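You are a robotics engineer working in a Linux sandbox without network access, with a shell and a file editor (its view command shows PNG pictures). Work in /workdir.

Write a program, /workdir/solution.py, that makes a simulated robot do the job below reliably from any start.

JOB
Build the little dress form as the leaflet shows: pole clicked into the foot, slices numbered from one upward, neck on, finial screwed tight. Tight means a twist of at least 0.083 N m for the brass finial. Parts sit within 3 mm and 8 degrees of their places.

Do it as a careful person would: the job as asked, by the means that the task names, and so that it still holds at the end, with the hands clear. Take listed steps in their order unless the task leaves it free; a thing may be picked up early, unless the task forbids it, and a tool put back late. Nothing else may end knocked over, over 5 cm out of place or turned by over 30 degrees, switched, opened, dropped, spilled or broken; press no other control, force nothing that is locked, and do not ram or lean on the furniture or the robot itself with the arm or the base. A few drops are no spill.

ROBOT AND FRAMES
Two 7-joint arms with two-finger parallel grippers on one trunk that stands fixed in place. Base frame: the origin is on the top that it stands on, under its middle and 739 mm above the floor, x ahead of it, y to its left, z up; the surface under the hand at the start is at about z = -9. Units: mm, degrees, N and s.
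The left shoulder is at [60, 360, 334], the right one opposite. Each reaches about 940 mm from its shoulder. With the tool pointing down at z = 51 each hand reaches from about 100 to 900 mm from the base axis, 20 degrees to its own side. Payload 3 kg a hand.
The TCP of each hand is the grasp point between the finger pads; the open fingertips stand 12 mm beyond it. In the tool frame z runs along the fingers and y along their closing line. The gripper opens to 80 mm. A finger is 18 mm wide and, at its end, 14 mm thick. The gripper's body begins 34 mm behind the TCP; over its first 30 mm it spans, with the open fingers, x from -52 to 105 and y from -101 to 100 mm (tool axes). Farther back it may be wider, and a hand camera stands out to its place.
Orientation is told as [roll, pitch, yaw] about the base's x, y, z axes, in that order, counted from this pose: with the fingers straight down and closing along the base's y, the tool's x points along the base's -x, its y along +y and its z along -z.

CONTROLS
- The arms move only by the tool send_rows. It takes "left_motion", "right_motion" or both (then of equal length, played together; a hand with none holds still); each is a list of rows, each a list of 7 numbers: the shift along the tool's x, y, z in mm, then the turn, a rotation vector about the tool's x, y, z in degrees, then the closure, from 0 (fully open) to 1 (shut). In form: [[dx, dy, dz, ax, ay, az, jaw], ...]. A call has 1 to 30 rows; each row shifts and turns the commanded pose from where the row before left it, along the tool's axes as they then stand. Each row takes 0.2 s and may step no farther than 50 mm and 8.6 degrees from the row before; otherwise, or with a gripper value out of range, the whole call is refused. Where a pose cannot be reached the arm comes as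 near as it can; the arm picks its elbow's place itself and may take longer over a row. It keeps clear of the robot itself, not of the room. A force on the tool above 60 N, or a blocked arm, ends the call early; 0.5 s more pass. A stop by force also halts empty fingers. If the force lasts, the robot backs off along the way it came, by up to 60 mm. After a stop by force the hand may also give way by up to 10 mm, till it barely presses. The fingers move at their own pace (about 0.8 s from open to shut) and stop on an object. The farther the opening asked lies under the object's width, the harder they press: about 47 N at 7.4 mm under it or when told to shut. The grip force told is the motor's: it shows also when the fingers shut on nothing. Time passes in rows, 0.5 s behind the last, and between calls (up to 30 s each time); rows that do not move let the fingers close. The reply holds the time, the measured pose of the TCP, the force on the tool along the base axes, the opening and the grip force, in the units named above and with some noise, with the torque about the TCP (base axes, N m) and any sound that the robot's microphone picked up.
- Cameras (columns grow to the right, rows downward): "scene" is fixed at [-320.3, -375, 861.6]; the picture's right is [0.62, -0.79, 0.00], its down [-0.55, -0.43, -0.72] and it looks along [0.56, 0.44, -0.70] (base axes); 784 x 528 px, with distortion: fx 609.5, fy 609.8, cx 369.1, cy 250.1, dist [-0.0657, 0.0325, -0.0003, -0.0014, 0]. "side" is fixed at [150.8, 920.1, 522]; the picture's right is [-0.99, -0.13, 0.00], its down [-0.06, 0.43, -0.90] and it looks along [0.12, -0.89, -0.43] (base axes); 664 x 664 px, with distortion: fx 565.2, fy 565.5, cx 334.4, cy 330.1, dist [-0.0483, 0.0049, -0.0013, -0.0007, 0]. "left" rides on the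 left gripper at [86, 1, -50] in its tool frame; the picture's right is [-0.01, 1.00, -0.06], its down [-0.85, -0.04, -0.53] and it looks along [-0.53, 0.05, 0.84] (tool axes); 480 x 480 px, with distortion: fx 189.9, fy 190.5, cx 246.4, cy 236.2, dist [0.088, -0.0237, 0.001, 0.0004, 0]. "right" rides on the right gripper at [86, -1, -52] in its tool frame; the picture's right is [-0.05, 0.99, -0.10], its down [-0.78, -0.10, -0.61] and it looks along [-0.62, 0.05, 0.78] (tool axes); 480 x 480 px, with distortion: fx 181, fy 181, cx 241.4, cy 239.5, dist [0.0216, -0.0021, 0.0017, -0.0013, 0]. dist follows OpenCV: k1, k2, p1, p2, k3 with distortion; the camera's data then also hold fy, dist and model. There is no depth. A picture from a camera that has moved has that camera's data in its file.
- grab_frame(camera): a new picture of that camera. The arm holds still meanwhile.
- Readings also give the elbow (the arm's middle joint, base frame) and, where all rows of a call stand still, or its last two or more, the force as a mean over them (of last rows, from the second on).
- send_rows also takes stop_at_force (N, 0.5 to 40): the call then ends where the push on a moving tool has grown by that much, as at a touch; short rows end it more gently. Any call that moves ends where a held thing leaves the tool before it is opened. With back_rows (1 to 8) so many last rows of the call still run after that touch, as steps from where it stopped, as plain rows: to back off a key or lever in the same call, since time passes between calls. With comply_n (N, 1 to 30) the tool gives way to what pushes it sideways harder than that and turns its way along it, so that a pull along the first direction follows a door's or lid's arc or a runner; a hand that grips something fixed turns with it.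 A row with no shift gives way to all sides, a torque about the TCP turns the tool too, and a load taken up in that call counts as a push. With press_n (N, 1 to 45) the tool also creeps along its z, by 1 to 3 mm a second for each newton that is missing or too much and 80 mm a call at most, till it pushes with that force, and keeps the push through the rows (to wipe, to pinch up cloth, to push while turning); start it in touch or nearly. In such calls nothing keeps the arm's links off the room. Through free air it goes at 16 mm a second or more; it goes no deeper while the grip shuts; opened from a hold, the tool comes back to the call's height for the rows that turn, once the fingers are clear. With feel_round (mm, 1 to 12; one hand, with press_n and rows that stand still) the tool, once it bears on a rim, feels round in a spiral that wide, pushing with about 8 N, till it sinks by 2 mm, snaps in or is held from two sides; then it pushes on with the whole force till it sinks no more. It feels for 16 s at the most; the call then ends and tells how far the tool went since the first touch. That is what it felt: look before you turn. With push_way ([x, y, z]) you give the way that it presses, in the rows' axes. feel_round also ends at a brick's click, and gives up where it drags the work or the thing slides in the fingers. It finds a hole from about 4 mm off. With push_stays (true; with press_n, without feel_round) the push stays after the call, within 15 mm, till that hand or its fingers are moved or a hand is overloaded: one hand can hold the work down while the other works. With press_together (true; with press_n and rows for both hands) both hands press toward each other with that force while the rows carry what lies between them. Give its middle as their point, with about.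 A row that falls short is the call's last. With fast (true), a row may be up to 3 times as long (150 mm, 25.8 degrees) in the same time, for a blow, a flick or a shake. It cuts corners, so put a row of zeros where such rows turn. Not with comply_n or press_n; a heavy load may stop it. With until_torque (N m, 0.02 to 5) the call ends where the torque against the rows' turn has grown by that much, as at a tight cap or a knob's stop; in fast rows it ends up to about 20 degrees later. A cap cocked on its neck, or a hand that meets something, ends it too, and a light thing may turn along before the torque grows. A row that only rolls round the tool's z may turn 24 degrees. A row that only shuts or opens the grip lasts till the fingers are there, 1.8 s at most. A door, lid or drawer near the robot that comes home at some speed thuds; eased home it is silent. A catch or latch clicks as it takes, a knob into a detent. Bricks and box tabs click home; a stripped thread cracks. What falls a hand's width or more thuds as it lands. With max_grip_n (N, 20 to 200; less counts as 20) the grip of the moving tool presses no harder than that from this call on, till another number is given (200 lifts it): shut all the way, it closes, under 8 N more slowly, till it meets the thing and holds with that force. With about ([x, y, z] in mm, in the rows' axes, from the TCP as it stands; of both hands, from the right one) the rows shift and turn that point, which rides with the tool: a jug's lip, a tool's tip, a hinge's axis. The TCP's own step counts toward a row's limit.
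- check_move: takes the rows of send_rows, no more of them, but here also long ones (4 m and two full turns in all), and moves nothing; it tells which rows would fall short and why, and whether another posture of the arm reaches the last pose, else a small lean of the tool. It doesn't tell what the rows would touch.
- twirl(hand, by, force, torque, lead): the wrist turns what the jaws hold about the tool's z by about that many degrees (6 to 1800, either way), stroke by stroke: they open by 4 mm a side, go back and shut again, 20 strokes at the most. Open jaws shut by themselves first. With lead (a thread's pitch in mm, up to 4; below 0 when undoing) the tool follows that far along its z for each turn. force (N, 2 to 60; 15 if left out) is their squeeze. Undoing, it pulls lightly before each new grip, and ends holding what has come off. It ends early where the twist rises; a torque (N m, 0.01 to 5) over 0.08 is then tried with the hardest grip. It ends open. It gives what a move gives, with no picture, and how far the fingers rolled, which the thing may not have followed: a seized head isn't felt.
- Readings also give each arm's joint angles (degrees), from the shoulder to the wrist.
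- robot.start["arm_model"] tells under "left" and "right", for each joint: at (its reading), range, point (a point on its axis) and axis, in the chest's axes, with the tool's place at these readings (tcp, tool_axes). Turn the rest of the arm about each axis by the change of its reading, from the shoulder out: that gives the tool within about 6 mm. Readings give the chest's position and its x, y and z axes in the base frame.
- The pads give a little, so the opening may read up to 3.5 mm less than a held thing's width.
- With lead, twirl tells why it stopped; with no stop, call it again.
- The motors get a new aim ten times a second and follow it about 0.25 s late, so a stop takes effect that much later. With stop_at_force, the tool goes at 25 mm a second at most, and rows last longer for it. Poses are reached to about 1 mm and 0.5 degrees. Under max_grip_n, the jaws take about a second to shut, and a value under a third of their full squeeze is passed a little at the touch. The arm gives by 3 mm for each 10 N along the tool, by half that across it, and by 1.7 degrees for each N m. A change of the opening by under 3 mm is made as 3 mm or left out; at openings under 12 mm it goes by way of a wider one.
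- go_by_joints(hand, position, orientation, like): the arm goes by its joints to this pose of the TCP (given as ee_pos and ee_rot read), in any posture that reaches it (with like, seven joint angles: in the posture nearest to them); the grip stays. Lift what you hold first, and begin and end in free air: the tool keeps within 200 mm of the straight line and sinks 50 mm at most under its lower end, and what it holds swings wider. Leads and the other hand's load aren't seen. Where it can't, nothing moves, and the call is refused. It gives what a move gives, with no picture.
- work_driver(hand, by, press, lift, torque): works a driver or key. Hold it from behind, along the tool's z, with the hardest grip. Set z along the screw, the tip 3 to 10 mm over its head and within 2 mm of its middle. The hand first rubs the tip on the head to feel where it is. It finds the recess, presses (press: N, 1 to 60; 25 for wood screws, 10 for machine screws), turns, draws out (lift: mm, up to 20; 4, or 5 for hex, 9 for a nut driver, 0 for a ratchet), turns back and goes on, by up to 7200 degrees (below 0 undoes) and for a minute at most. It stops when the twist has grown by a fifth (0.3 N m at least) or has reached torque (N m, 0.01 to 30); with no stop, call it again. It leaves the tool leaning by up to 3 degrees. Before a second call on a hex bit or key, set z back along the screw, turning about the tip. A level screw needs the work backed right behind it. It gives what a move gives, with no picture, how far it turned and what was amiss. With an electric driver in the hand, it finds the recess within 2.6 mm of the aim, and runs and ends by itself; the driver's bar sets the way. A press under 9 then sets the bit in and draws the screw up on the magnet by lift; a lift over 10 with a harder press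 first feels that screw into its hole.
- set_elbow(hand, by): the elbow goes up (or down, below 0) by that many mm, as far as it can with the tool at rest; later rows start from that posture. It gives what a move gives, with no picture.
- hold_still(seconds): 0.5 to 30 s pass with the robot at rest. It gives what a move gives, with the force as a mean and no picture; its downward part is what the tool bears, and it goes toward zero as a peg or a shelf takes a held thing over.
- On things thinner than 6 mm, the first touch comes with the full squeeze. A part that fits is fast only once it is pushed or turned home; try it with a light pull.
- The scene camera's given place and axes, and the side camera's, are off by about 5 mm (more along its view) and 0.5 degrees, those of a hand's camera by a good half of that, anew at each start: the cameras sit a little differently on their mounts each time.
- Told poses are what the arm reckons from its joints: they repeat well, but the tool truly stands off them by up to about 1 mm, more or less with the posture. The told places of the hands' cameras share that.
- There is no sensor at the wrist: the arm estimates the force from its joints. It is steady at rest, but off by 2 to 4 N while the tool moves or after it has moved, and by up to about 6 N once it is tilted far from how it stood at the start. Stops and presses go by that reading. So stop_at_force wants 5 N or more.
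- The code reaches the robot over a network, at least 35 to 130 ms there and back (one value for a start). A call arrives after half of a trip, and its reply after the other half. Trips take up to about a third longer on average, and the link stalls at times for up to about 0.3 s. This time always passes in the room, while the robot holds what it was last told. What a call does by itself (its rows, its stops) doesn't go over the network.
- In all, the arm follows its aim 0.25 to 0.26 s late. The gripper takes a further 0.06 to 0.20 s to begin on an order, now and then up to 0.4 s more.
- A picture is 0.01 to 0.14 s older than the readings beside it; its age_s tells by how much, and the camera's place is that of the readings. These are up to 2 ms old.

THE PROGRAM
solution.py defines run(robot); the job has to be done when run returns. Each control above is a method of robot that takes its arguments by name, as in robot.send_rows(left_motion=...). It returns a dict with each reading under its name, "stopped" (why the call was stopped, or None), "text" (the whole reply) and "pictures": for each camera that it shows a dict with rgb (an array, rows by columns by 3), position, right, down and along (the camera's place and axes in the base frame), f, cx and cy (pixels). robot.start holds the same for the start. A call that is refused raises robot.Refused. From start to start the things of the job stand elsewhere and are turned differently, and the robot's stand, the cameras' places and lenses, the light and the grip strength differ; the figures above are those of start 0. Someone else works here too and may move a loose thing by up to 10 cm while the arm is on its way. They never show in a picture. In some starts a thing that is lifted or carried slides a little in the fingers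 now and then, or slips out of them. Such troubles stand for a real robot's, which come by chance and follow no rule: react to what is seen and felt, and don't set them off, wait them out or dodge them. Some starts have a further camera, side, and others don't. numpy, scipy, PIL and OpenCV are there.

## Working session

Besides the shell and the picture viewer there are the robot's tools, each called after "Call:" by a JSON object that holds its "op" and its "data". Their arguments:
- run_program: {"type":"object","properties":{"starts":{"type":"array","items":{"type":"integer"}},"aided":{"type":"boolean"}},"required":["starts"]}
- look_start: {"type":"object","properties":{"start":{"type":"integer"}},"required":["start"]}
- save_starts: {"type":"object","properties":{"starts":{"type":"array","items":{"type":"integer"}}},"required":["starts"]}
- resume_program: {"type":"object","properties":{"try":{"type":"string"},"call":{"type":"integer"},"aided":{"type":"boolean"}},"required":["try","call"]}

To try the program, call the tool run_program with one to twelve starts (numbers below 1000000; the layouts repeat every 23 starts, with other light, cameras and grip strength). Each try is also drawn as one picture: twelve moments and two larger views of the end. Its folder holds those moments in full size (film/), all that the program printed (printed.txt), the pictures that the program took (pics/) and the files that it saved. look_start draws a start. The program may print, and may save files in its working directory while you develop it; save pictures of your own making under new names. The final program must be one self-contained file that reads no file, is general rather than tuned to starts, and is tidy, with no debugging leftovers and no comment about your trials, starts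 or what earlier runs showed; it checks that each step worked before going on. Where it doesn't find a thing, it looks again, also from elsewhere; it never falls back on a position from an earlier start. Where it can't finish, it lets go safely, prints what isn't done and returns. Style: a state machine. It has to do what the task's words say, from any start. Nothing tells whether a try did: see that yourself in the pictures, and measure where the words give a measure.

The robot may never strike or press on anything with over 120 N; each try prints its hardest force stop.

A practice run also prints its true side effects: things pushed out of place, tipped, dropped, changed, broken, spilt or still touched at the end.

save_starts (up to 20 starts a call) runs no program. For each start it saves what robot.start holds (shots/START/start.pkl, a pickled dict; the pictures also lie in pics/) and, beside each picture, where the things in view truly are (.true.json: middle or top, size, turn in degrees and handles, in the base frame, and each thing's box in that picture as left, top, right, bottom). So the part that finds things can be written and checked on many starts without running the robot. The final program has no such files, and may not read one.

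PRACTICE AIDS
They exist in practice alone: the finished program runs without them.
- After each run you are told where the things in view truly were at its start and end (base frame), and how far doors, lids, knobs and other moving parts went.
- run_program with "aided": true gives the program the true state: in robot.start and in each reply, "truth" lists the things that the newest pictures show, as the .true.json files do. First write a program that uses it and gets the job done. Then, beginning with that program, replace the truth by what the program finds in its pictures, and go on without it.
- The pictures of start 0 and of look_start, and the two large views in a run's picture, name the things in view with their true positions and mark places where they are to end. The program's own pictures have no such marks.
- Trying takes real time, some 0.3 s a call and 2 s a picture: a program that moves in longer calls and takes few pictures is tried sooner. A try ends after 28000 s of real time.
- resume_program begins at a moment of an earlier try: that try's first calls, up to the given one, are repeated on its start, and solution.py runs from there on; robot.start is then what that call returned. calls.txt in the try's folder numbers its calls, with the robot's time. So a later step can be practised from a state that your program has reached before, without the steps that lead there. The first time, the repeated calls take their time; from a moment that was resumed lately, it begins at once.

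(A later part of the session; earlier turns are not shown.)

```bash
cd /workdir; cat src/50_room.py
```

```text
# ---------------------------------------------------------------- the room and the ways through it

class Trouble(Exception):
    """A step did not go as it should."""


def block(name, xs, ys, zs, T=np.eye(4)):
    return Body(name, Shape([Solid(corners(xs, ys, zs))]), T)


class Room:
    """What is known of everything that the arms have to keep clear of."""

    GIVE = 3.0  # surfaces count as this much lower, so that fingertips may come down close to them

    def __init__(self, shoulders):
        self.things = {}
        self.table, self.board, self.scale = 0.0, None, 1.0
        self.plates = [(shoulder + [-30, 0, -333], (132, 98)) for shoulder in shoulders]
        post = Shape([Solid(disc(55, -20, 16), disc(52, 64, 16)),
                      Solid(corners([-115, 66], [-28, 28], [86, 101]), disc(32, 64, 16)),
                      Solid(disc(20, 100, 16), disc(20, 700, 16) - [150, 0, 0])])
        base = Shape([Solid(disc(109, -333, 32), disc(109, -183, 32), disc(78, -151, 32))])
        self.stand = [Body("stand", post, np.eye(4))] + [Body("stand", base, pose(shoulder)) for shoulder in shoulders] + [
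            block("plate", [-a, a], [-b, b], [-20, -self.GIVE], pose(top)) for top, (a, b) in self.plates]
        self.around = [block("bench", [100, 800], [-700, 700], [-20, 195]),
                       Body("bench", Shape([Solid(corners([500, 800], [-700, 700], [195]),
                                                  corners([550, 800], [-700, 700], [275]))]), np.eye(4)),
                       block("wall", [-800, 800], [-900, -490], [-20, 1200]),
                       block("shelf", [330, 900], [-900, 900], [790, 1200])]

    def furnish(self, board, scale):
        """Sets the table, the walls and the shelf by the work board. Its x points away from the robot."""
        self.board, self.scale, self.table = board, scale, board[2, 3] - BOARD[2] * scale
        depth, length = BOARD[:2] * scale
        self.around = [block("table", [-900, 900], [-1200, 1200], [-200, -BOARD[2] * scale - self.GIVE], board),
                       block("board", [-depth, depth], [-length, length], [-20, -self.GIVE], board),
                       block("wall", [-900, 900], [-1200, -635], [-20, 1200], board),
                       block("wall", [350, 900], [-1200, 1200], [-20, 1200], board),
                       block("shelf", [20, 900], [-1200, 1200], [795, 1200], board)]

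    def others(self, name):
        return [body for other, body in self.things.items() if other != name]

    def over_board(self, points, rim):
        return (np.abs(apply(inv(self.board), points)[..., :2]) < BOARD[:2] * self.scale + rim).all(-1)

    def near_board(self, points, rim):
        """Those of the points that lie on the board or within a rim round it, and not inside the robot."""
        outside = np.all([body.gap(points + 30 * UP) > -10 for body in self.stand if body.name == "stand"], 0)
        return points[self.over_board(points, rim) & outside]

    def floor(self, points, rim=3.0):
        """The height of the table, board or plate under each point, their rims taken so much farther out."""
        heights = np.full(points.shape[:-1], self.table)
        heights[self.over_board(points, rim)] = self.board[2, 3]
        for top, size in self.plates:
            heights[(np.abs(points - top)[..., :2] < np.add(size, rim)).all(-1)] = top[2]
        return heights

    def gaps(self, middles, radii, skip=()):
        """The least gap between each set of balls and the room."""
        bodies = self.stand + self.around + [body for name, body in self.things.items() if name not in skip]
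        return np.min([body.gap(middles, radii).min(-1) for body in bodies], 0)


class Arm:
    """One arm: its readings, its moves, and the planning of them."""

    MARGIN = 16.0
    MOST_ROWS = 30  # in one call
    LIGHT, HARD = 20, 200  # limits of the squeeze, in N
    SWIVELS = (0, 20, -20, 40, -40, 60, -60)

    def __init__(self, side, link):
        self.side, self.link = side, link
        self.outward = 1 if side == "left" else -1
        start = link.readings
        chest = pose(start["chest position"])
        chest[:3, :3] = np.transpose(start["chest axes"])
        self.chain = Chain(start["arm_model"][side], chest)
        self.eye = Eye(start["pictures"][side], self.T)
        self.palm = palm_balls(self.eye.mount[:3, 3])
        self.aim, self.opening = self.T, 80.0
        self.held = None  # the body in the fingers, with its pose in the tool's frame
        self.room = self.other = None
        self.refused = []  # postures to which no way has been found
        self.park = tool_pose((480, 350 * self.outward, 450))
        self.park_q = self.chain.solve([self.park])[0][0]

    def reading(self, name):
        return np.array(self.link.readings[f"{self.side}_{name}"], float)

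    @property
    def T(self):
        return tool_pose(self.reading("ee_pos"), self.reading("ee_rot"))

    @property
    def q(self):
        return self.reading("joint angles")

    @property
    def width(self):
        return float(self.reading("width"))

    @property
    def gripping(self):
        return self.width > 6 and self.reading("finger_force") > 5

    @property
    def release(self):
        """The opening at which the fingers are clear of what they grip."""
        return min(80, self.width + (6 if self.held and by_wall(self.held) else 14))

    @property
    def stowed(self):
        return np.abs(self.q - self.park_q).max() < 10

    # planning

    def reluctance(self, body):
        """What it costs to use this arm rather than the other one."""
        return 1.5 * self.stowed + (body.T[1, 3] * self.outward < 0)

    def hand(self, opening=None):
        """Balls that cover the hand as it is, with its load, or else bare at a given opening."""
        groups = [finger_balls(self.width if opening is None else opening), self.palm]
        if self.held and opening is None:
            core = row_of(*self.held.world(np.outer([6, self.held.shape.height - 6], UP)), 12)
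            groups.append(balls((self.held.outline, 0), (core, 5)))
        return np.vstack(groups)

    def hand_gaps(self, tools, opening, skip=()):
        """The least gap between the bare hand and the room, for each tool pose."""
        hand = self.hand(opening)
        return self.room.gaps(apply_each(tools, hand[:, :3]), hand[:, 3], skip)

    def clearance(self, q, opening=None, skip=(), other_q=None):
        """The least gap between this arm and anything else, itself included, for each posture."""
        middles, radii, links = self.chain.cover(q, self.hand(opening))
        moving = links >= 2
        gaps = self.room.gaps(middles[:, moving], (radii + 8 * (links < 6))[moving], skip)
        other_q = self.other.q if other_q is None else other_q
        theirs, sizes, _ = self.other.chain.cover(other_q[None], HAND_ROUGH)
        apart = cdist(middles.reshape(-1, 3), theirs[0]).reshape(len(q), len(radii), -1) - radii[:, None] - sizes
        far, near = links >= 5, links <= 1
        own = norm(middles[:, far, None] - middles[:, None, near], axis=-1) - radii[far, None] - radii[near]
        return np.min([gaps, apart.min((1, 2)) - ROBOT_GAP, own.min((1, 2)) - ROBOT_GAP], 0)

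    def postures(self, paths, **options):
        """For each path of tool poses: the best posture at each pose, its least clearance, and the cost of the swivel.

        The arm comes to the first pose by its joints, and goes on from there in rows.
        """
        paths = np.asarray(paths)
        best = np.zeros((*paths.shape[:2], 7)), np.full(len(paths), -99.0), np.zeros(len(paths))
        merit = np.full(len(paths), -99.0)
        for swivel in self.SWIVELS:
            cost = abs(swivel) / 8
            todo = np.flatnonzero(merit < self.MARGIN + 4 - cost)
            if not len(todo):
                break
            steps = [self.chain.solve(paths[todo, 0], swivel)]
            for goals in paths[todo, 1:].swapaxes(0, 1):
                steps.append(self.chain.follow(steps[-1][0], goals))
            q, spare = np.stack([step[0] for step in steps], 1), np.min([step[1] for step in steps], 0)
            good = spare > 1.5
            for refused in self.refused:
                good &= (np.abs(q - refused)[..., 1:6].max(2) > 10).all(1)
            if good.any():
                todo, q, spare = todo[good], q[good], spare[good]
                gaps = self.clearance(q.reshape(-1, 7), **options).reshape(len(todo), -1).min(1)
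                worth = np.minimum(gaps, self.MARGIN + 4) - cost - np.maximum(8 - spare, 0)
                better = worth > merit[todo]
                merit[todo[better]] = worth[better]
                for store, values in zip(best, (q, gaps, np.full(len(todo), cost))):
                    store[todo[better]] = values[better]
        return best

    def roll_room(self, way):
        """By how many degrees the tool can roll where it stands, clockwise (way 1) or back (way -1)."""
        chain = self.chain
        sense = way * np.sign(chain.axes[6] @ chain.tool[:3, 2])
        q = self.q + np.outer(sense * np.arange(0, 300, 10), np.eye(7)[6])
        spare, gaps = (chain.high - q if sense > 0 else q - chain.low)[:, 6], self.clearance(q, 50, ["form"])
        free = (spare > 20) & (gaps > min(5, gaps[0] - 1))
        return 10 * np.append(free[1:], False).argmin()

    def stations(self, ends, breadth):
        """Clear postures over and around two end postures; a greater breadth gives more, and more varied ones."""
        chance, poses = np.random.default_rng(breadth), []
        for T in self.chain.forward(ends):
            inward, yaw = np.array([340 - T[0, 3], -T[1, 3], 0]), yaw_of(T @ DOWN)
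            for rise, share in product((0, 50, 110, 180, 260), (0, 0.3, 0.65)):
                if rise or share:
                    poses.append(moved(T if rise < 100 else tool_pose(T[:3, 3], (0, 0, yaw)), share * inward + [0, 0, rise]))
            for _ in range(40 * breadth):
                shift = chance.normal(0, 60, 3) + chance.random() * inward + [0, 0, chance.uniform(0, 260)]
                poses.append(tool_pose(T[:3, 3] + shift, (0, 0, yaw + chance.normal(0, 40))))
                poses.append(moved(T, chance.normal(0, 35, 3) + [0, 0, 30]))
        q, gaps, _ = self.postures(np.array([T for T in poses if T[2, 3] < 480])[:, None])
        return q[gaps > self.MARGIN, 0]

    def route(self, goal, barred, breadth=0):
        """Postures that lead from here to a goal posture with straight joint moves between them; None if there are none."""
        ends = np.array([self.q, goal])
        nodes = np.vstack([ends, self.stations(ends, breadth)])
        slack = np.minimum(self.clearance(nodes) - 3, self.MARGIN)
        costs = 25 + norm((nodes[:, None] - nodes) * [1, 1, 0.5, 1, 0.3, 0.3, 0.3], axis=-1)
        for a, b in barred:
            costs[np.ix_(np.abs(nodes - a).max(1) < 6, np.abs(nodes - b).max(1) < 6)] = np.inf
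        checked = set()
        while len(checked) < 400:
            lengths, before = dijkstra(costs, indices=0, return_predecessors=True)
            if np.isinf(lengths[1]):
                break
            path = [1]
            while path[0]:
                path.insert(0, before[path[0]])
            hops = set(zip(path, path[1:])) - checked
            if not hops:
                return nodes[path[1:]]
            for a, b in hops:
                share = np.linspace(0, 1, int(costs[a, b] / 2.5))
                least = np.minimum(slack[a] + 25 * share, slack[b] + 25 * (1 - share)).clip(max=self.MARGIN - 3)
                if (self.clearance(nodes[a] + share[:, None] * (nodes[b] - nodes[a])) < least).any():
                    costs[a, b] = np.inf
                checked.add((a, b))
        return self.route(goal, barred, breadth + 1) if breadth < 2 else None

    # moving

    def travel(self, T, q=None):
        """Goes through free air to a tool pose."""
        if q is None:
            q, gaps, _ = self.postures([[T]])
            if gaps[0] < 3:
                raise Trouble(f"no room for the {self.side} arm")
            q = q[0, 0]
        barred = []
        while len(barred) < 8 and (way := self.route(q, barred)) is not None:
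            for node, goal in zip(way, [*self.chain.forward(way)[:-1], T]):
                angles = Rotation.from_matrix((goal @ DOWN)[:3, :3]).as_euler("xyz", degrees=True)
                try:
                    reply = self.link.call("go_by_joints", hand=self.side, position=goal[:3, 3].tolist(),
                                           orientation=angles.tolist(), like=node.tolist())
                except self.link.robot.Refused:
                    barred.append((self.q, node))
                    break
                self.aim = self.T if reply["stopped"] else goal
                if reply["stopped"]:
                    raise Trouble(f"the {self.side} arm was stopped on its way: {reply['stopped']}")
            else:
                return
        self.refused.append(q)
        raise Trouble(f"no clear way for the {self.side} arm")

    def rows(self, rows, **options):
        """Sends rows of shift and turn at the present opening, and tells whether they were stopped or fell short."""
        jaw = 1 - self.opening / 80
        for first in range(0, len(rows), self.MOST_ROWS):
            motion = [[*map(float, row), jaw] for row in rows[first:first + self.MOST_ROWS]]
            reply = self.link.call("send_rows", **{f"{self.side}_motion": motion}, **options)
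            if reply["stopped"] or "out of reach" in reply["text"]:
                self.aim = self.T
                return True
            for row in motion:
                self.aim = self.aim @ nudge(np.r_[row[:3], np.radians(row[3:6])])
        return False

    def slide(self, T, step=20.0, **options):
        """Goes straight to a tool pose, and tells whether it was stopped on the way."""
        shift, turn = np.split(between(self.aim, T), 2)
        count = int(max(norm(shift) / step, np.degrees(norm(turn)) / 6)) + 1
        turned = Rotation.from_rotvec(np.arange(count)[:, None] * turn / count)
        return self.rows(np.c_[turned.inv().apply(shift / count), np.tile(np.degrees(turn) / count, (count, 1))], **options)

    def ease_down(self, T):
        """Comes down to a tool pose, slowly at the last, and tells whether it met something."""
        return self.slide(moved(T, 5 * UP), 5, stop_at_force=7) or self.slide(T, 1.5, stop_at_force=7)

    def rise(self, height, step=20.0, **options):
        return self.slide(moved(self.aim, (0, 0, height)), step, **options)

    def withdraw(self, height):
        """Goes up, unless the hand is over everything already."""
        if self.aim[2, 3] < 260:
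            self.rise(height)

    def slide_exactly(self, T):
        """Goes straight to a tool pose, and tries again while the readings put the tool or its load beside it."""
        point = self.held.T if self.held else np.eye(4)
        self.slide(T)
        for _ in range(2):
            if flat_gap(self.T @ point, T @ point) > 0.6:
                self.rise(3)
                self.slide(T)

    def roll(self, angle, step, axis=DOWN, **options):
        """Turns clockwise about the z of a pose in the tool's frame, and tells whether that was stopped."""
        shift, turn = np.split(between(np.eye(4), axis @ pose(angles=(0, 0, -np.sign(angle) * step)) @ inv(axis)), 2)
        return self.rows([np.r_[shift, np.degrees(turn)]] * int(abs(angle) / step), **options)

    def stow(self):
        if not self.stowed:
            self.travel(self.park, self.park_q)

    def set_jaws(self, opening, squeeze=HARD):
        self.opening = float(np.clip(opening, 0, 80))
        self.rows(np.zeros((3, 6)), max_grip_n=squeeze)

    def clasp(self, opening, squeeze):
        """Shuts the fingers lightly, and harder only once they have met something. Tells whether they have."""
        self.set_jaws(opening, self.LIGHT)
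        if self.gripping and squeeze > self.LIGHT:
            self.set_jaws(opening, squeeze)
        return self.gripping

    def let_go(self):
        if self.gripping:
            self.set_jaws(self.release)
        self.held = None

    def look(self, load=None):
        return View(self.link.robot.grab_frame(camera=self.side)["pictures"][self.side], self.eye, self.width, load)


class Link:
    """The robot, with its newest readings and the sounds that it has heard."""

    def __init__(self, robot):
        self.robot, self.readings, self.sounds = robot, dict(robot.start), ""

    def call(self, control, **arguments):
        reply = getattr(self.robot, control)(**arguments)
        self.readings.update(reply)
        self.sounds += str(reply.get("heard", ""))
        return reply
```

```bash
cd /workdir; cat src/55_grips.py; cat dev/vt.py
```

```text
# ---------------------------------------------------------------- choosing grips

class Hold(Enum):
    SIDES = auto()  # across the part
    SNUG = auto()   # across it, with the fingers barely open because there is little room beside it
    LOW = auto()    # across a slice's bottom edge, which needs room under it
    WALL = auto()   # with one fingertip's corner in a slice's hole and the other on its end


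def taper(name):
    """By how much a slice narrows toward its top, at each side."""
    return SEAMS[name - 1][1] - SEAMS[name][1] if name in SLICES else 0


def cross_grips(name, low):
    if name in SLICES:
        height, skews, shifts = (2.7, span(10, 10), span(21, 3)) if low else (7.5, span(30, 10), span(12, 12))
        ways = [((shift, 0, height), side + skew, abs(skew) / 2 + abs(shift) / 3)
                for side, skew, shift in product((0, 180), skews, shifts)]
    elif name == "pole":
        ways = [((0, 0, 136 - lower), turn, turn % 180 / 15 + lower / 9)
                for turn in range(0, 360, 90) for lower in range(0, 97, 12)]
    else:
        ways = [((0, 0, 7.5), turn, 0) for turn in range(0, 360, 15)]
    for (point, turn, cost), pitch in product(ways, span(162, 9)):
        pads = tool_pose(point, (0, 0, turn)) @ pose(angles=(0, pitch, 0))
        cost += np.interp(pitch, [-162, -135, -60, 0, 60, 153, 162], [140, 90, 24, 0, 10, 70, 100])
        yield pads, 2 * np.abs((SHAPES[name].outline - point) @ pads[:3, 1]).max(), cost


def wall_grips(name):
    narrowing = SEAMS[name][0] < SEAMS[name - 1][0]
    for flip, end, side, pitch in product((0, 180), (0, 180), (90, -90), np.outer((1, -1), np.arange(18, 46, 4.5)).flat):
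        roll = 12 if narrowing != bool(flip) else 7
        width = (SHAPES[name].outline[:, 0].max() - HOLE[0]) / np.cos(np.radians(roll))
        rim = pose(SLICE_HEIGHT / 2 * UP, (flip, 0, end)) @ pose((HOLE[0], 0, SLICE_HEIGHT / 2), (0, roll, 0))
        corner = tool_pose((width / 2, 0, -2.5), (0, 0, side)) @ pose((-3.2 / np.tan(np.radians(2 * pitch)), 0, 0), (0, pitch, 0))
        yield rim @ corner @ pose((9 * np.sign(pitch), 0, -6)), width, abs(pitch - 27) / 9


@cache
def grips(name, hold):
    """Ways to hold a part: the pads' poses in its frame, its widths between them, and how awkward each way is."""
    ways = wall_grips(name) if hold is Hold.WALL else cross_grips(name, hold is Hold.LOW)
    return [np.array(column) for column in zip(*ways)]


def finger_dip(room, tools, opening, rim=3.0):
    """How far the fingers at each tool pose would come below a hair's breadth over the floor."""
    fingers = np.vstack([finger_balls(opening), finger_balls(opening - 14)])
    middles = apply_each(tools, fingers[:, :3])
    return (room.floor(middles, rim) + 1.3 + fingers[:, 3] - middles[..., 2]).max(1).clip(min=0)


def reaches_under(body, tools):
    """Whether at each tool pose both fingertips come lower than a slice's underside, near its middle."""
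    tips = body.local(apply_each(tools, corners(span(9, 3), [-body.breadth / 2, body.breadth / 2], [12])))
    return ((tips[..., 2] < -2) & (np.abs(tips[..., 0]) < 13)).reshape(len(tools), -1, 2).any(1).all(1)


def way_down(tool):
    """The tool's poses from free air down to a grip."""
    lifted = moved(tool, (0, 0, 32))
    return [lifted @ pose((0, 0, -30)), lifted, tool]


class Grip(NamedTuple):
    arm: Arm
    hold: Hold
    pads: np.ndarray  # in the part's frame
    opening: float
    q: np.ndarray  # the posture in free air over the part
    direct: bool   # whether the part can go straight onto the form with it

    def tool(self, body):
        tool = body.T @ self.pads @ PAD
        return moved(tool, (0, 0, finger_dip(self.arm.room, tool[None], self.opening)[0]))


def mount_ways(arm, form, held):
    """For each way round that a held part fits the form: the tool's poses to look from, at the entry, and at depth."""
    entry = SOCKET if held.name == "pole" else TIP
    depth = 3 if held.name == "finial" else min(26 + held.T[2, 3] - tilt_of(held.T) / 4,
                                                 (entry - SEATS[held.name] - 1) * form.scale)
    aside = held.shape.outline[:, 0].max() + 24
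    ways = []
    for turn in range(0, 360, 30 if held.name == "finial" else 180):
        tool = form.T @ pose((0, 0, entry * form.scale), (0, 0, turn)) @ inv(held.T)
        back = tool[:3, :3] @ arm.eye.mount[:3, 3] * [-1, -1, 0]
        ways.append([moved(tool, aside * back / norm(back) + [0, 0, 14]), tool, moved(tool, (0, 0, -depth))])
    return ways


def strain(gaps, costs):
    """What it costs to take ways with these clearances."""
    return np.where(gaps > 3, costs + np.maximum(8 - gaps, 0) / 2, np.inf)


def mount_costs(arm, form, loads, opening):
    """How awkward it is to put a part on the form, for each way that the hand may hold it."""
    fitting = [can_mount(held) for held in loads]
    if not any(fitting):
        return np.inf
    ways = np.array([mount_ways(arm, form, held) for held in loads])
    _, gaps, costs = arm.postures(ways.reshape(-1, 3, 4, 4), opening=opening, other_q=arm.other.park_q)
    return np.where(fitting, strain(gaps, costs).reshape(len(loads), -1).min(1), np.inf)


def by_wall(held):
    return held.name in SLICES and abs(held.T[1, 0]) > 0.85


def can_mount(held):
    """A slice's hole must be free, and the finial has to be turned, so it must lie along the tool."""
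    return not by_wall(held) and held.T[2, 2] < -np.cos(np.radians(4 if held.name == "finial" else 75))


def choose_grip(arms, room, body, hold, shunned=()):
    """The handiest grip on a part, if possible one with which it can go straight onto the form; None if there is none."""
    pads, widths, costs = grips(body.name, hold)
    skip = [body.name] if hold is Hold.WALL else []
    pads = pads.copy()
    pads[:, :3, 3] *= body.scale
    widths = widths * body.scale
    openings = widths.round(1) + 5 if hold in (Hold.WALL, Hold.SNUG) else np.minimum(np.ceil(widths / 4 + 3) * 4, 80)
    tools = body.T @ pads @ PAD
    slants = np.degrees(np.arccos(-tools[:, 2, 2].clip(-1, 1)))
    costs = costs + slants / 12 + sum(8 * (np.abs(pads - grip.pads)[:, :3, :3].max((1, 2)) < 0.3) for grip in shunned)
    if hold is Hold.WALL:
        costs += 3 * (room.floor(tools[:, :3, 3]) < body.T[2, 3] - 3)  # an end that overhangs may tip away
    usable = (slants < 50) & (np.abs(tools[:, 2, 1]) < 0.4) & (widths < 74)
    batches = []
    for opening in np.unique(openings[usable]):
        which = np.flatnonzero(usable & (openings == opening))
        dips = finger_dip(room, tools[which], opening, rim=5.5 if hold is Hold.LOW else 3)
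        tools[which, 2, 3] += dips
        costs[which] += dips ** 2 / 3
        deep = reaches_under(body, tools[which]) if hold is Hold.LOW else dips < (1 if skip else 6.5)
        for arm in arms:
            clear = which[deep & (arm.hand_gaps(tools[which], opening, skip) > 3)]
            clear = clear[np.argsort(costs[clear])]
            batches += [(costs[clear[k]] + arm.reluctance(body), arm, opening, clear[k:k + 16]) for k in range(0, len(clear), 16)]
    best, least = None, np.inf
    for bound, arm, opening, which in sorted(batches, key=lambda batch: batch[0]):
        if bound > least - 2:
            break
        q, gaps, swivels = arm.postures([way_down(tool) for tool in tools[which]], opening=opening, skip=skip,
                                        other_q=arm.other.park_q)
        totals = arm.reluctance(body) + costs[which] + strain(gaps, swivels)
        fair = totals < least
        if fair.any():
            loads = [body.at(inv(tool) @ body.T) for tool in tools[which[fair]]]
            onward = np.full(len(which), np.inf)
            onward[fair] = mount_costs(arm, room.things["form"], loads, opening)
            totals += np.minimum(onward, 20)
            k = totals.argmin()
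            if totals[k] < least:
                best, least = Grip(arm, hold, pads[which[k]], opening, q[k, 0], np.isfinite(onward[k])), totals[k]
    return best


def cheapest(arm, ways, costs, opening, skip=(), other_q=None):
    """Of ways that are each worth a cost, the best that an arm can take: its cost, its number and its first posture."""
    order, best = np.argsort(costs), (np.inf, None, None)
    order = order[arm.hand_gaps(np.array(ways)[order, -1], opening, skip) > 3]
    for which in np.split(order, range(24, len(order), 24)):
        if not len(which) or costs[which[0]] > best[0] - 2:
            break
        q, gaps, swivels = arm.postures([ways[k] for k in which], opening=opening, skip=skip, other_q=other_q)
        totals = np.take(costs, which) + strain(gaps, swivels)
        if totals.min() < best[0]:
            best = totals.min(), which[totals.argmin()], q[totals.argmin(), 0]
    return best


def way_out(room, body):
    """The shift that takes a part farthest into the open, without running it into anything or making it roll."""
    shifts = disc(50, 0, 24)
    space = room.gaps(body.middle + shifts[:, None] + 140 * UP, np.zeros(1))
    squeeze = [room.gaps(body.outline + share * shifts[:, None], np.zeros(1), [body.name]) for share in (0.3, 0.65, 1)]
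    inward = shifts @ (room.board[:3, 3] - body.middle) / 1000
    return shifts[np.argmax(space + inward + 7 * np.minimum(squeeze, 1).sum(0) + (shifts @ body.T[:3, 2]) ** 2 / 20)]


def choose_drag(arms, room, body):
    """How shut fingertips on a part's top can draw it into the open: the arm, its first posture, and the tool's poses."""
    shift, ways, costs = way_out(room, body), [], []
    for ahead in (0, 0.15, 0.3):
        plumb = body.middle + ahead * shift + np.outer(span(50, 0.5), UP)
        for top, pitch, yaw in product(plumb[body.gap(plumb) < -4][-1:] + 4 * UP, span(48, 16), range(0, 360, 20)):
            tool = tool_pose(top, (0, pitch, yaw)) @ pose((9 * np.sign(pitch), 0, -12))
            ways.append([*way_down(tool), moved(tool, shift)])
            costs.append(abs(pitch) / 16 + 5 * ahead)
    choices = [(*cheapest(arm, ways, costs, 0, [body.name], arm.other.park_q), arm) for arm in arms]
    _, k, q, arm = min(choices, key=lambda choice: choice[0])
    if k is None or body.middle[2] > room.board[2, 3] + 45:
        raise Trouble(f"no hand can get at {title(body.name)}")
    return arm, q, ways[k]


def resting_places(arm, room, ledge):
    """Poses from which the hand's load could go straight onto the form, each with a cost. On a ledge, half a slice overhangs."""
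    if arm.held.name == "pole":
        return [(room.things["holder"].T @ pose(4 * UP, (0, 0, turn)), 0) for turn in (0, 180)]
    if ledge:
        depth, length = BOARD[:2] * room.scale - 5
        places = [pose(spot) for spot in corners([depth, -depth], span(length - 30, 30), [0])]
        places += [pose(spot, (0, 0, 90)) for spot in corners(span(depth - 25, 20), [length, -length], [0])]
    else:
        places = [pose(spot) for spot in corners(span(80, 40), span(270, 45), [0])]
    places = room.board @ places
    spots = places[:, :3, 3]
    space = np.min([body.gap(spots + 8 * UP) for body in room.things.values()], 0)
    cramp = np.maximum(130 - room.gaps(spots[:, None] + 140 * UP, np.zeros(1)), 0)
    cramp += 3 * np.maximum(75 - space, 0) + norm(spots - arm.T[:3, 3], axis=1) / 5 + 1000 * (space < 48)
    handy = (k for k in np.argsort(cramp)
             if (grip := choose_grip((arm, arm.other), room, arm.held.at(places[k]), Hold.LOW if ledge else Hold.SIDES))
             and grip.direct)
    return [(places[k] @ pose(angles=(0, 0, turn)), cramp[k] / 10)
            for k in islice(handy, 8) for turn in range(0, 360, 180 if ledge else 45)]


def choose_rest(arm, room, ledge):
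    """Where the hand can lay its load down as upright as may be: the tool's pose, and a posture over it.

    A slice that is held the wrong way up is let go on its edge, leaning so that it topples onto its underside;
    the neck and the finial are turned over by way of their sides. Failing that, a part is laid down as it hangs.
    """
    held, opening = arm.held, arm.release
    slant = np.degrees(np.arccos(-held.T[2, 2].clip(-1, 1)))
    over = [60, 70] if held.name in SLICES else [95, 105] * int(slant > 130)
    leans = [lean for lean in (0, 15, 28, 38, 48, *over) if lean <= slant] + [slant] * int(slant > 70)
    tools, costs = [], []
    for (place, cost), lean in product(resting_places(arm, room, ledge), leans[:1] if held.name == "pole" else leans):
        axis = np.cross(UP, (place @ inv(held.T))[:3, 2])
        body = held.at(place.copy())
        body.T[:3, :3] = Rotation.from_rotvec(lean * axis / max(norm(axis), 1e-9), degrees=True).as_matrix() @ place[:3, :3]
        tool = moved(body.T, (place[2, 3] - body.outline[:, 2].min()) * UP) @ inv(held.T)
        for drop in (0, 8, 16, 26, 38, 52, 70) if tilt_of(tool) > 40 else (0,):
            tools.append(moved(tool, drop * UP))
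            costs.append(cost + lean / 2 + 50 * (lean == slant > 70) + drop / 2 + turn_between(arm.T, tool) / 60)
    tools = [moved(tool, dip * UP) for tool, dip in zip(tools, finger_dip(room, np.array(tools), opening))]
    _, k, q = cheapest(arm, [way_down(tool) for tool in tools], costs, opening)
    if k is None and ledge:
        return choose_rest(arm, room, False)
    if k is None:
        raise Trouble(f"no place to lay {title(held.name)} down")
    return tools[k], q


def title(name):
    return f"slice {name}" if name in SLICES else f"the {name}"


import sys; sys.path.insert(0,'/workdir/dev')
from sol import *
import sol, pickle, time
from data import load, key, surveys
def eyes_of(st): return {s:Eye(st['pictures'][s],tool_pose(st[s+'_ee_pos'],st[s+'_ee_rot'])) for s in ('left','right')}
def views_of(d,eyes=None):
    eyes=eyes or eyes_of(d['start'])
    return [View(p,eyes[s],v.get('opening',80)) for v in d['views'] for s,p in v['pictures'].items()]
def true_bodies(T):
    sc=T['board']['size'][0]/656 if 'board' in T else T['pole']['size'][2]/167.2
    B={}
    for k,t in T.items():
        if k not in SHAPES or k in ('board','leaflet'): continue
        z=t['foot_top_z'][0] if t['tilt']<1 else t['centre'][2]-SHAPES[k].height*sc/2
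        B[k]=Body(k,SHAPES[k],pose([*t['centre'][:2],z],(0,0,t['yaw'])),sc)
    B['holder']=Body('holder',SHAPES['holder'],moved(B['pole'].T,(0,0,-4)),sc)
    return B
def draw(view,bodies,centre=None,half=60,size=300,others=(),dots=True):
    c=view.project(np.array(centre,float))[0] if centre is not None else np.array([240,240.])
    k=size/(2*half); M=np.array([[k,0,size/2-k*c[0]],[0,k,size/2-k*c[1]]])
    im=cv2.warpAffine(view.image.astype('u1'),M,(size,size),flags=cv2.INTER_CUBIC)
    for b in bodies if dots else []:
        e=Edges(view,b,[*bodies,*others])
        if not len(e): continue
        pts,px,n,_=e.geometry(view,b); off,tr=e.match(view,px,n,2)
        for p,o,t in zip(px@M[:,:2].T+M[:,2],off,tr):
            cv2.circle(im,tuple((p*8).astype(int)),6,(0,255,0) if abs(o)<.8 and t>.3 else (255,0,0),-1,cv2.LINE_AA,3)
    return im
def near(view,b,size=300,**kw):
    c=b.world(np.array([0,0,b.shape.height/2])); r=norm(b.shape.points-[0,0,b.shape.height/2],axis=1).max()
    half=1.25*r*view.focal[0]/max(30,(c-view.place)@view.T[:3,2])
    return draw(view,[b],c,half,size,**kw)
def save(ims,cols,name='a'):
    ims=list(ims)+[ims[0]*0]*(-len(ims)%cols)
    cv2.imwrite(f'/workdir/pics/{name}.png',np.vstack([np.hstack(ims[i:i+cols]) for i in range(0,len(ims),cols)])[...,::-1])
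def label(im,t):
    cv2.putText(im,str(t),(3,14),0,.45,(255,255,0),1,cv2.LINE_AA); return im
def close(run='014_start35'):
    d=pickle.load(open(f'/workdir/runs/{run}/close.pkl','rb')); V=views_of(d); B=true_bodies(d['T'])
    return d,V,B
def near_views(V,b,n=3):
    c=b.world(np.array([[0,0,b.shape.height*(.9 if b.name=='pole' else .5)]]))
    return sorted([v for v in V if v.shows(c)[0] and np.abs(v.project(c)[0]-240).max()<190],key=lambda v:norm(v.place-c))[:n]
def stock(V,verbose=False):
    room=Room([np.array([60,360,334.]),np.array([60,-360,334.])])
    board=find_board(V); room.furnish(board.T,board.scale)
    foot=room.things['foot']=find_foot(V,room)
    T=board.T@pose(HOLDER_ON_BOARD*board.scale,(0,0,90))
    room.things['holder']=Body('holder',SHAPES['holder'],T,board.scale)
    room.things['pole']=Body('pole',SHAPES['pole'],moved(T,(0,0,4)),board.scale)
    room.things['leaflet']=find_leaflet(V,room)
    room.things.update(find_parts(V,room,[*SLICES,'neck','finial']))
    bs=[board]+[b for k,b in room.things.items() if k!='leaflet']
    q=fit(bs,V,[LOOSE if tilt_of(b.T)>.5 else LEVEL for b in bs],calibrate=True,reaches=(3,3,2,2,1.5))
    room.furnish(board.T,board.scale)
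    return room,{b.name:x for b,x in zip(bs,q)}
def report(s,room,q,T):
    bad=[];E=[]
    for k in [*SLICES,'neck','finial','foot','pole','leaflet']:
        b=room.things.get(k); t=T[k]
        if b is None: bad.append(f'{k} MISSING'); continue
        c=b.world(np.array([96.5,0,0] if k=='leaflet' else [0,0,b.shape.height/2])); e=c-t['centre']; dy=wrap(yaw_of(b.T)-t['yaw']-90*(k=='leaflet'),180)*(k!='finial')
        if k=='leaflet': e[2]=0
        E.append(e[2])
        if norm(e[:2])>(1.3 if k!='leaflet' else 5) or abs(e[2])>2.5 or abs(dy)>2.5 or abs(tilt_of(b.T)-t['tilt'])>2.5: bad.append(f"{k} {e.round(1)} yaw {dy:.1f} tilt {tilt_of(b.T):.0f}/{t['tilt']}")
    print(s,'dz %.1f'%np.median(E),'q',np.array([q.get(k,0) for k in [*SLICES,'neck','finial','foot','pole']]),bad)
exec(open('/workdir/dev/aid.py').read())
class Fake:
    def __init__(s,st): s.start=st
def layout_room(s):
    import json,glob
    st=pickle.load(open(f'/workdir/shots/{s}/start.pkl','rb')); T={}
    for f in glob.glob(f'/workdir/shots/{s}/pics/*.true.json'):
        for t in json.load(open(f))['things']: T[key_(t['name'])]=t
    for k in surveys():
        if k%23==s: d=load(k); T=d['T']; st=d['start']
    link,room,L,R=make_arms(Fake(st)); true_room(room,T)
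    for a in (L,R): link.readings[a.side+'_joint angles']=a.park_q
    return link,room,L,R,T
def why(arm,q,opening):
    m,r,l=arm.chain.cover(q,arm.hand(opening)); mv=l>=2; out=[]
    for b in arm.room.stand+arm.room.around+list(arm.room.things.values()):
        g=b.gap(m[:,mv],(r+8*(l<6))[mv]); i=np.unravel_index(g.argmin(),g.shape); out.append((round(g.min()),b.name,int(l[mv][i[1]]),m[:,mv][i].round().tolist()))
    th,sz,tl=arm.other.chain.cover(arm.other.park_q[None],HAND_ROUGH)
    ap=cdist(m.reshape(-1,3),th[0]).reshape(len(q),len(r),-1)-r[:,None]-sz; i=np.unravel_index(ap.argmin(),ap.shape); out.append((round(ap.min()-10),'other',int(l[i[1]]),int(tl[i[2]])))
    far,near=l>=5,l<=1; own=norm(m[:,far,None]-m[:,None,near],axis=-1)-r[far,None]-r[near]; out.append((round(own.min()-10),'own'))
    return sorted(out,key=lambda x:x[0])[:2]
def unpack(r):
    r=dict(r); r['pictures']={k:{**p,'rgb':cv2.imdecode(p['rgb'],1)} for k,p in r.get('pictures',{}).items()}
    return r
def read_log(run):
    """list of pictures: dict(state, part, view, snap (state at its start), after (next state's snap), truth, call)"""
    import glob
    f=open(glob.glob(f'/workdir/runs/{run}/log.pkl')[0],'rb'); out=[]; rd={}; n=0; pend=[]
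    while True:
        try: name,kw,r=pickle.load(f)
        except Exception: break
        if name=='start': st=unpack(r); rd.update(r); continue
        if name=='state':
            for p in pend: p['after']=r
            pend=[]; state,snap=kw,r; continue
        n+=1
        if isinstance(r,str): continue
        if name!='grab_frame': rd.update(r); continue
        side=kw['camera']; out.append(dict(state=state,part=ORDER[min(snap['count'],10)],snap=snap,after=snap,raw=r,side=side,width=rd[side+'_width'],call=n,start=st,k=len(pend),truth={key_(t['name']):t for t in r.get('truth',[])})); pend.append(out[-1])
    return out
def view_of(p,eye=None):
    if eye is None:
        eye=eyes_of(p['start'])[p['side']]; i=p['side']=='right'; eye.error=p['after']['eyes'][i].copy(); eye.cast=p['after']['casts'][i]
    return View(unpack(p['raw'])['pictures'][p['side']],eye,p['width'])
def thing_of(snap,k):
    T,sc=snap['things'][k]; return Body(k,form_shape(snap['count']) if k=='form' else SHAPES[k],T.copy(),sc)
def held_of(snap): return Body(snap['held'][0],SHAPES[snap['held'][0]],snap['held'][1].copy(),snap['scale'])
def hs(b):
    H=DOWN@b.T; return np.r_[H[:3,3],Rotation.from_matrix(H[:3,:3]).as_euler('xyz',degrees=True)].round(1)
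exec(open('/workdir/dev/calls.py').read())
def tours(run):
    """list of surveys: list of picture records"""
    P=[p for p in read_log(run) if p['state']=='survey']; out=[]
    for p in P:
        if p['k']==0: out.append([])
        out[-1].append(p)
    return out
def tour_views(S,after=False):
    eyes=eyes_of(S[0]['start']); sn=S[0]['after' if after else 'snap']
    for i,s in enumerate(('left','right')): eyes[s].error=sn['eyes'][i].copy(); eyes[s].cast=sn['casts'][i]
    T={}
    for p in S: T.update(p['truth'])
    return [view_of(p,eyes[p['side']]) for p in S],T
def new_room(): return Room([np.array([60,360,334.]),np.array([60,-360,334.])])
exec(open('/workdir/dev/state.py').read())
def clean_pics(run):
    import glob,json
    out=[]
    for f in sorted(glob.glob(f'/workdir/runs/{run}/pics/*.json')):
        p=json.load(open(f)); p['rgb']=cv2.imread(f[:-4]+'png')[...,::-1].copy(); n,s=f.split('/')[-1][:-5].split('_'); out.append((int(n),s,p))
    return [o for o in out if o[0]>0]
def clean_views(run,a=0,b=10,eyes=None):
    st=pickle.load(open(f"/workdir/shots/{run.split('start')[1]}/start.pkl",'rb')); eyes=eyes or eyes_of(st)
    return [View(p,eyes[s],80) for n,s,p in clean_pics(run)[a:b]]
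```

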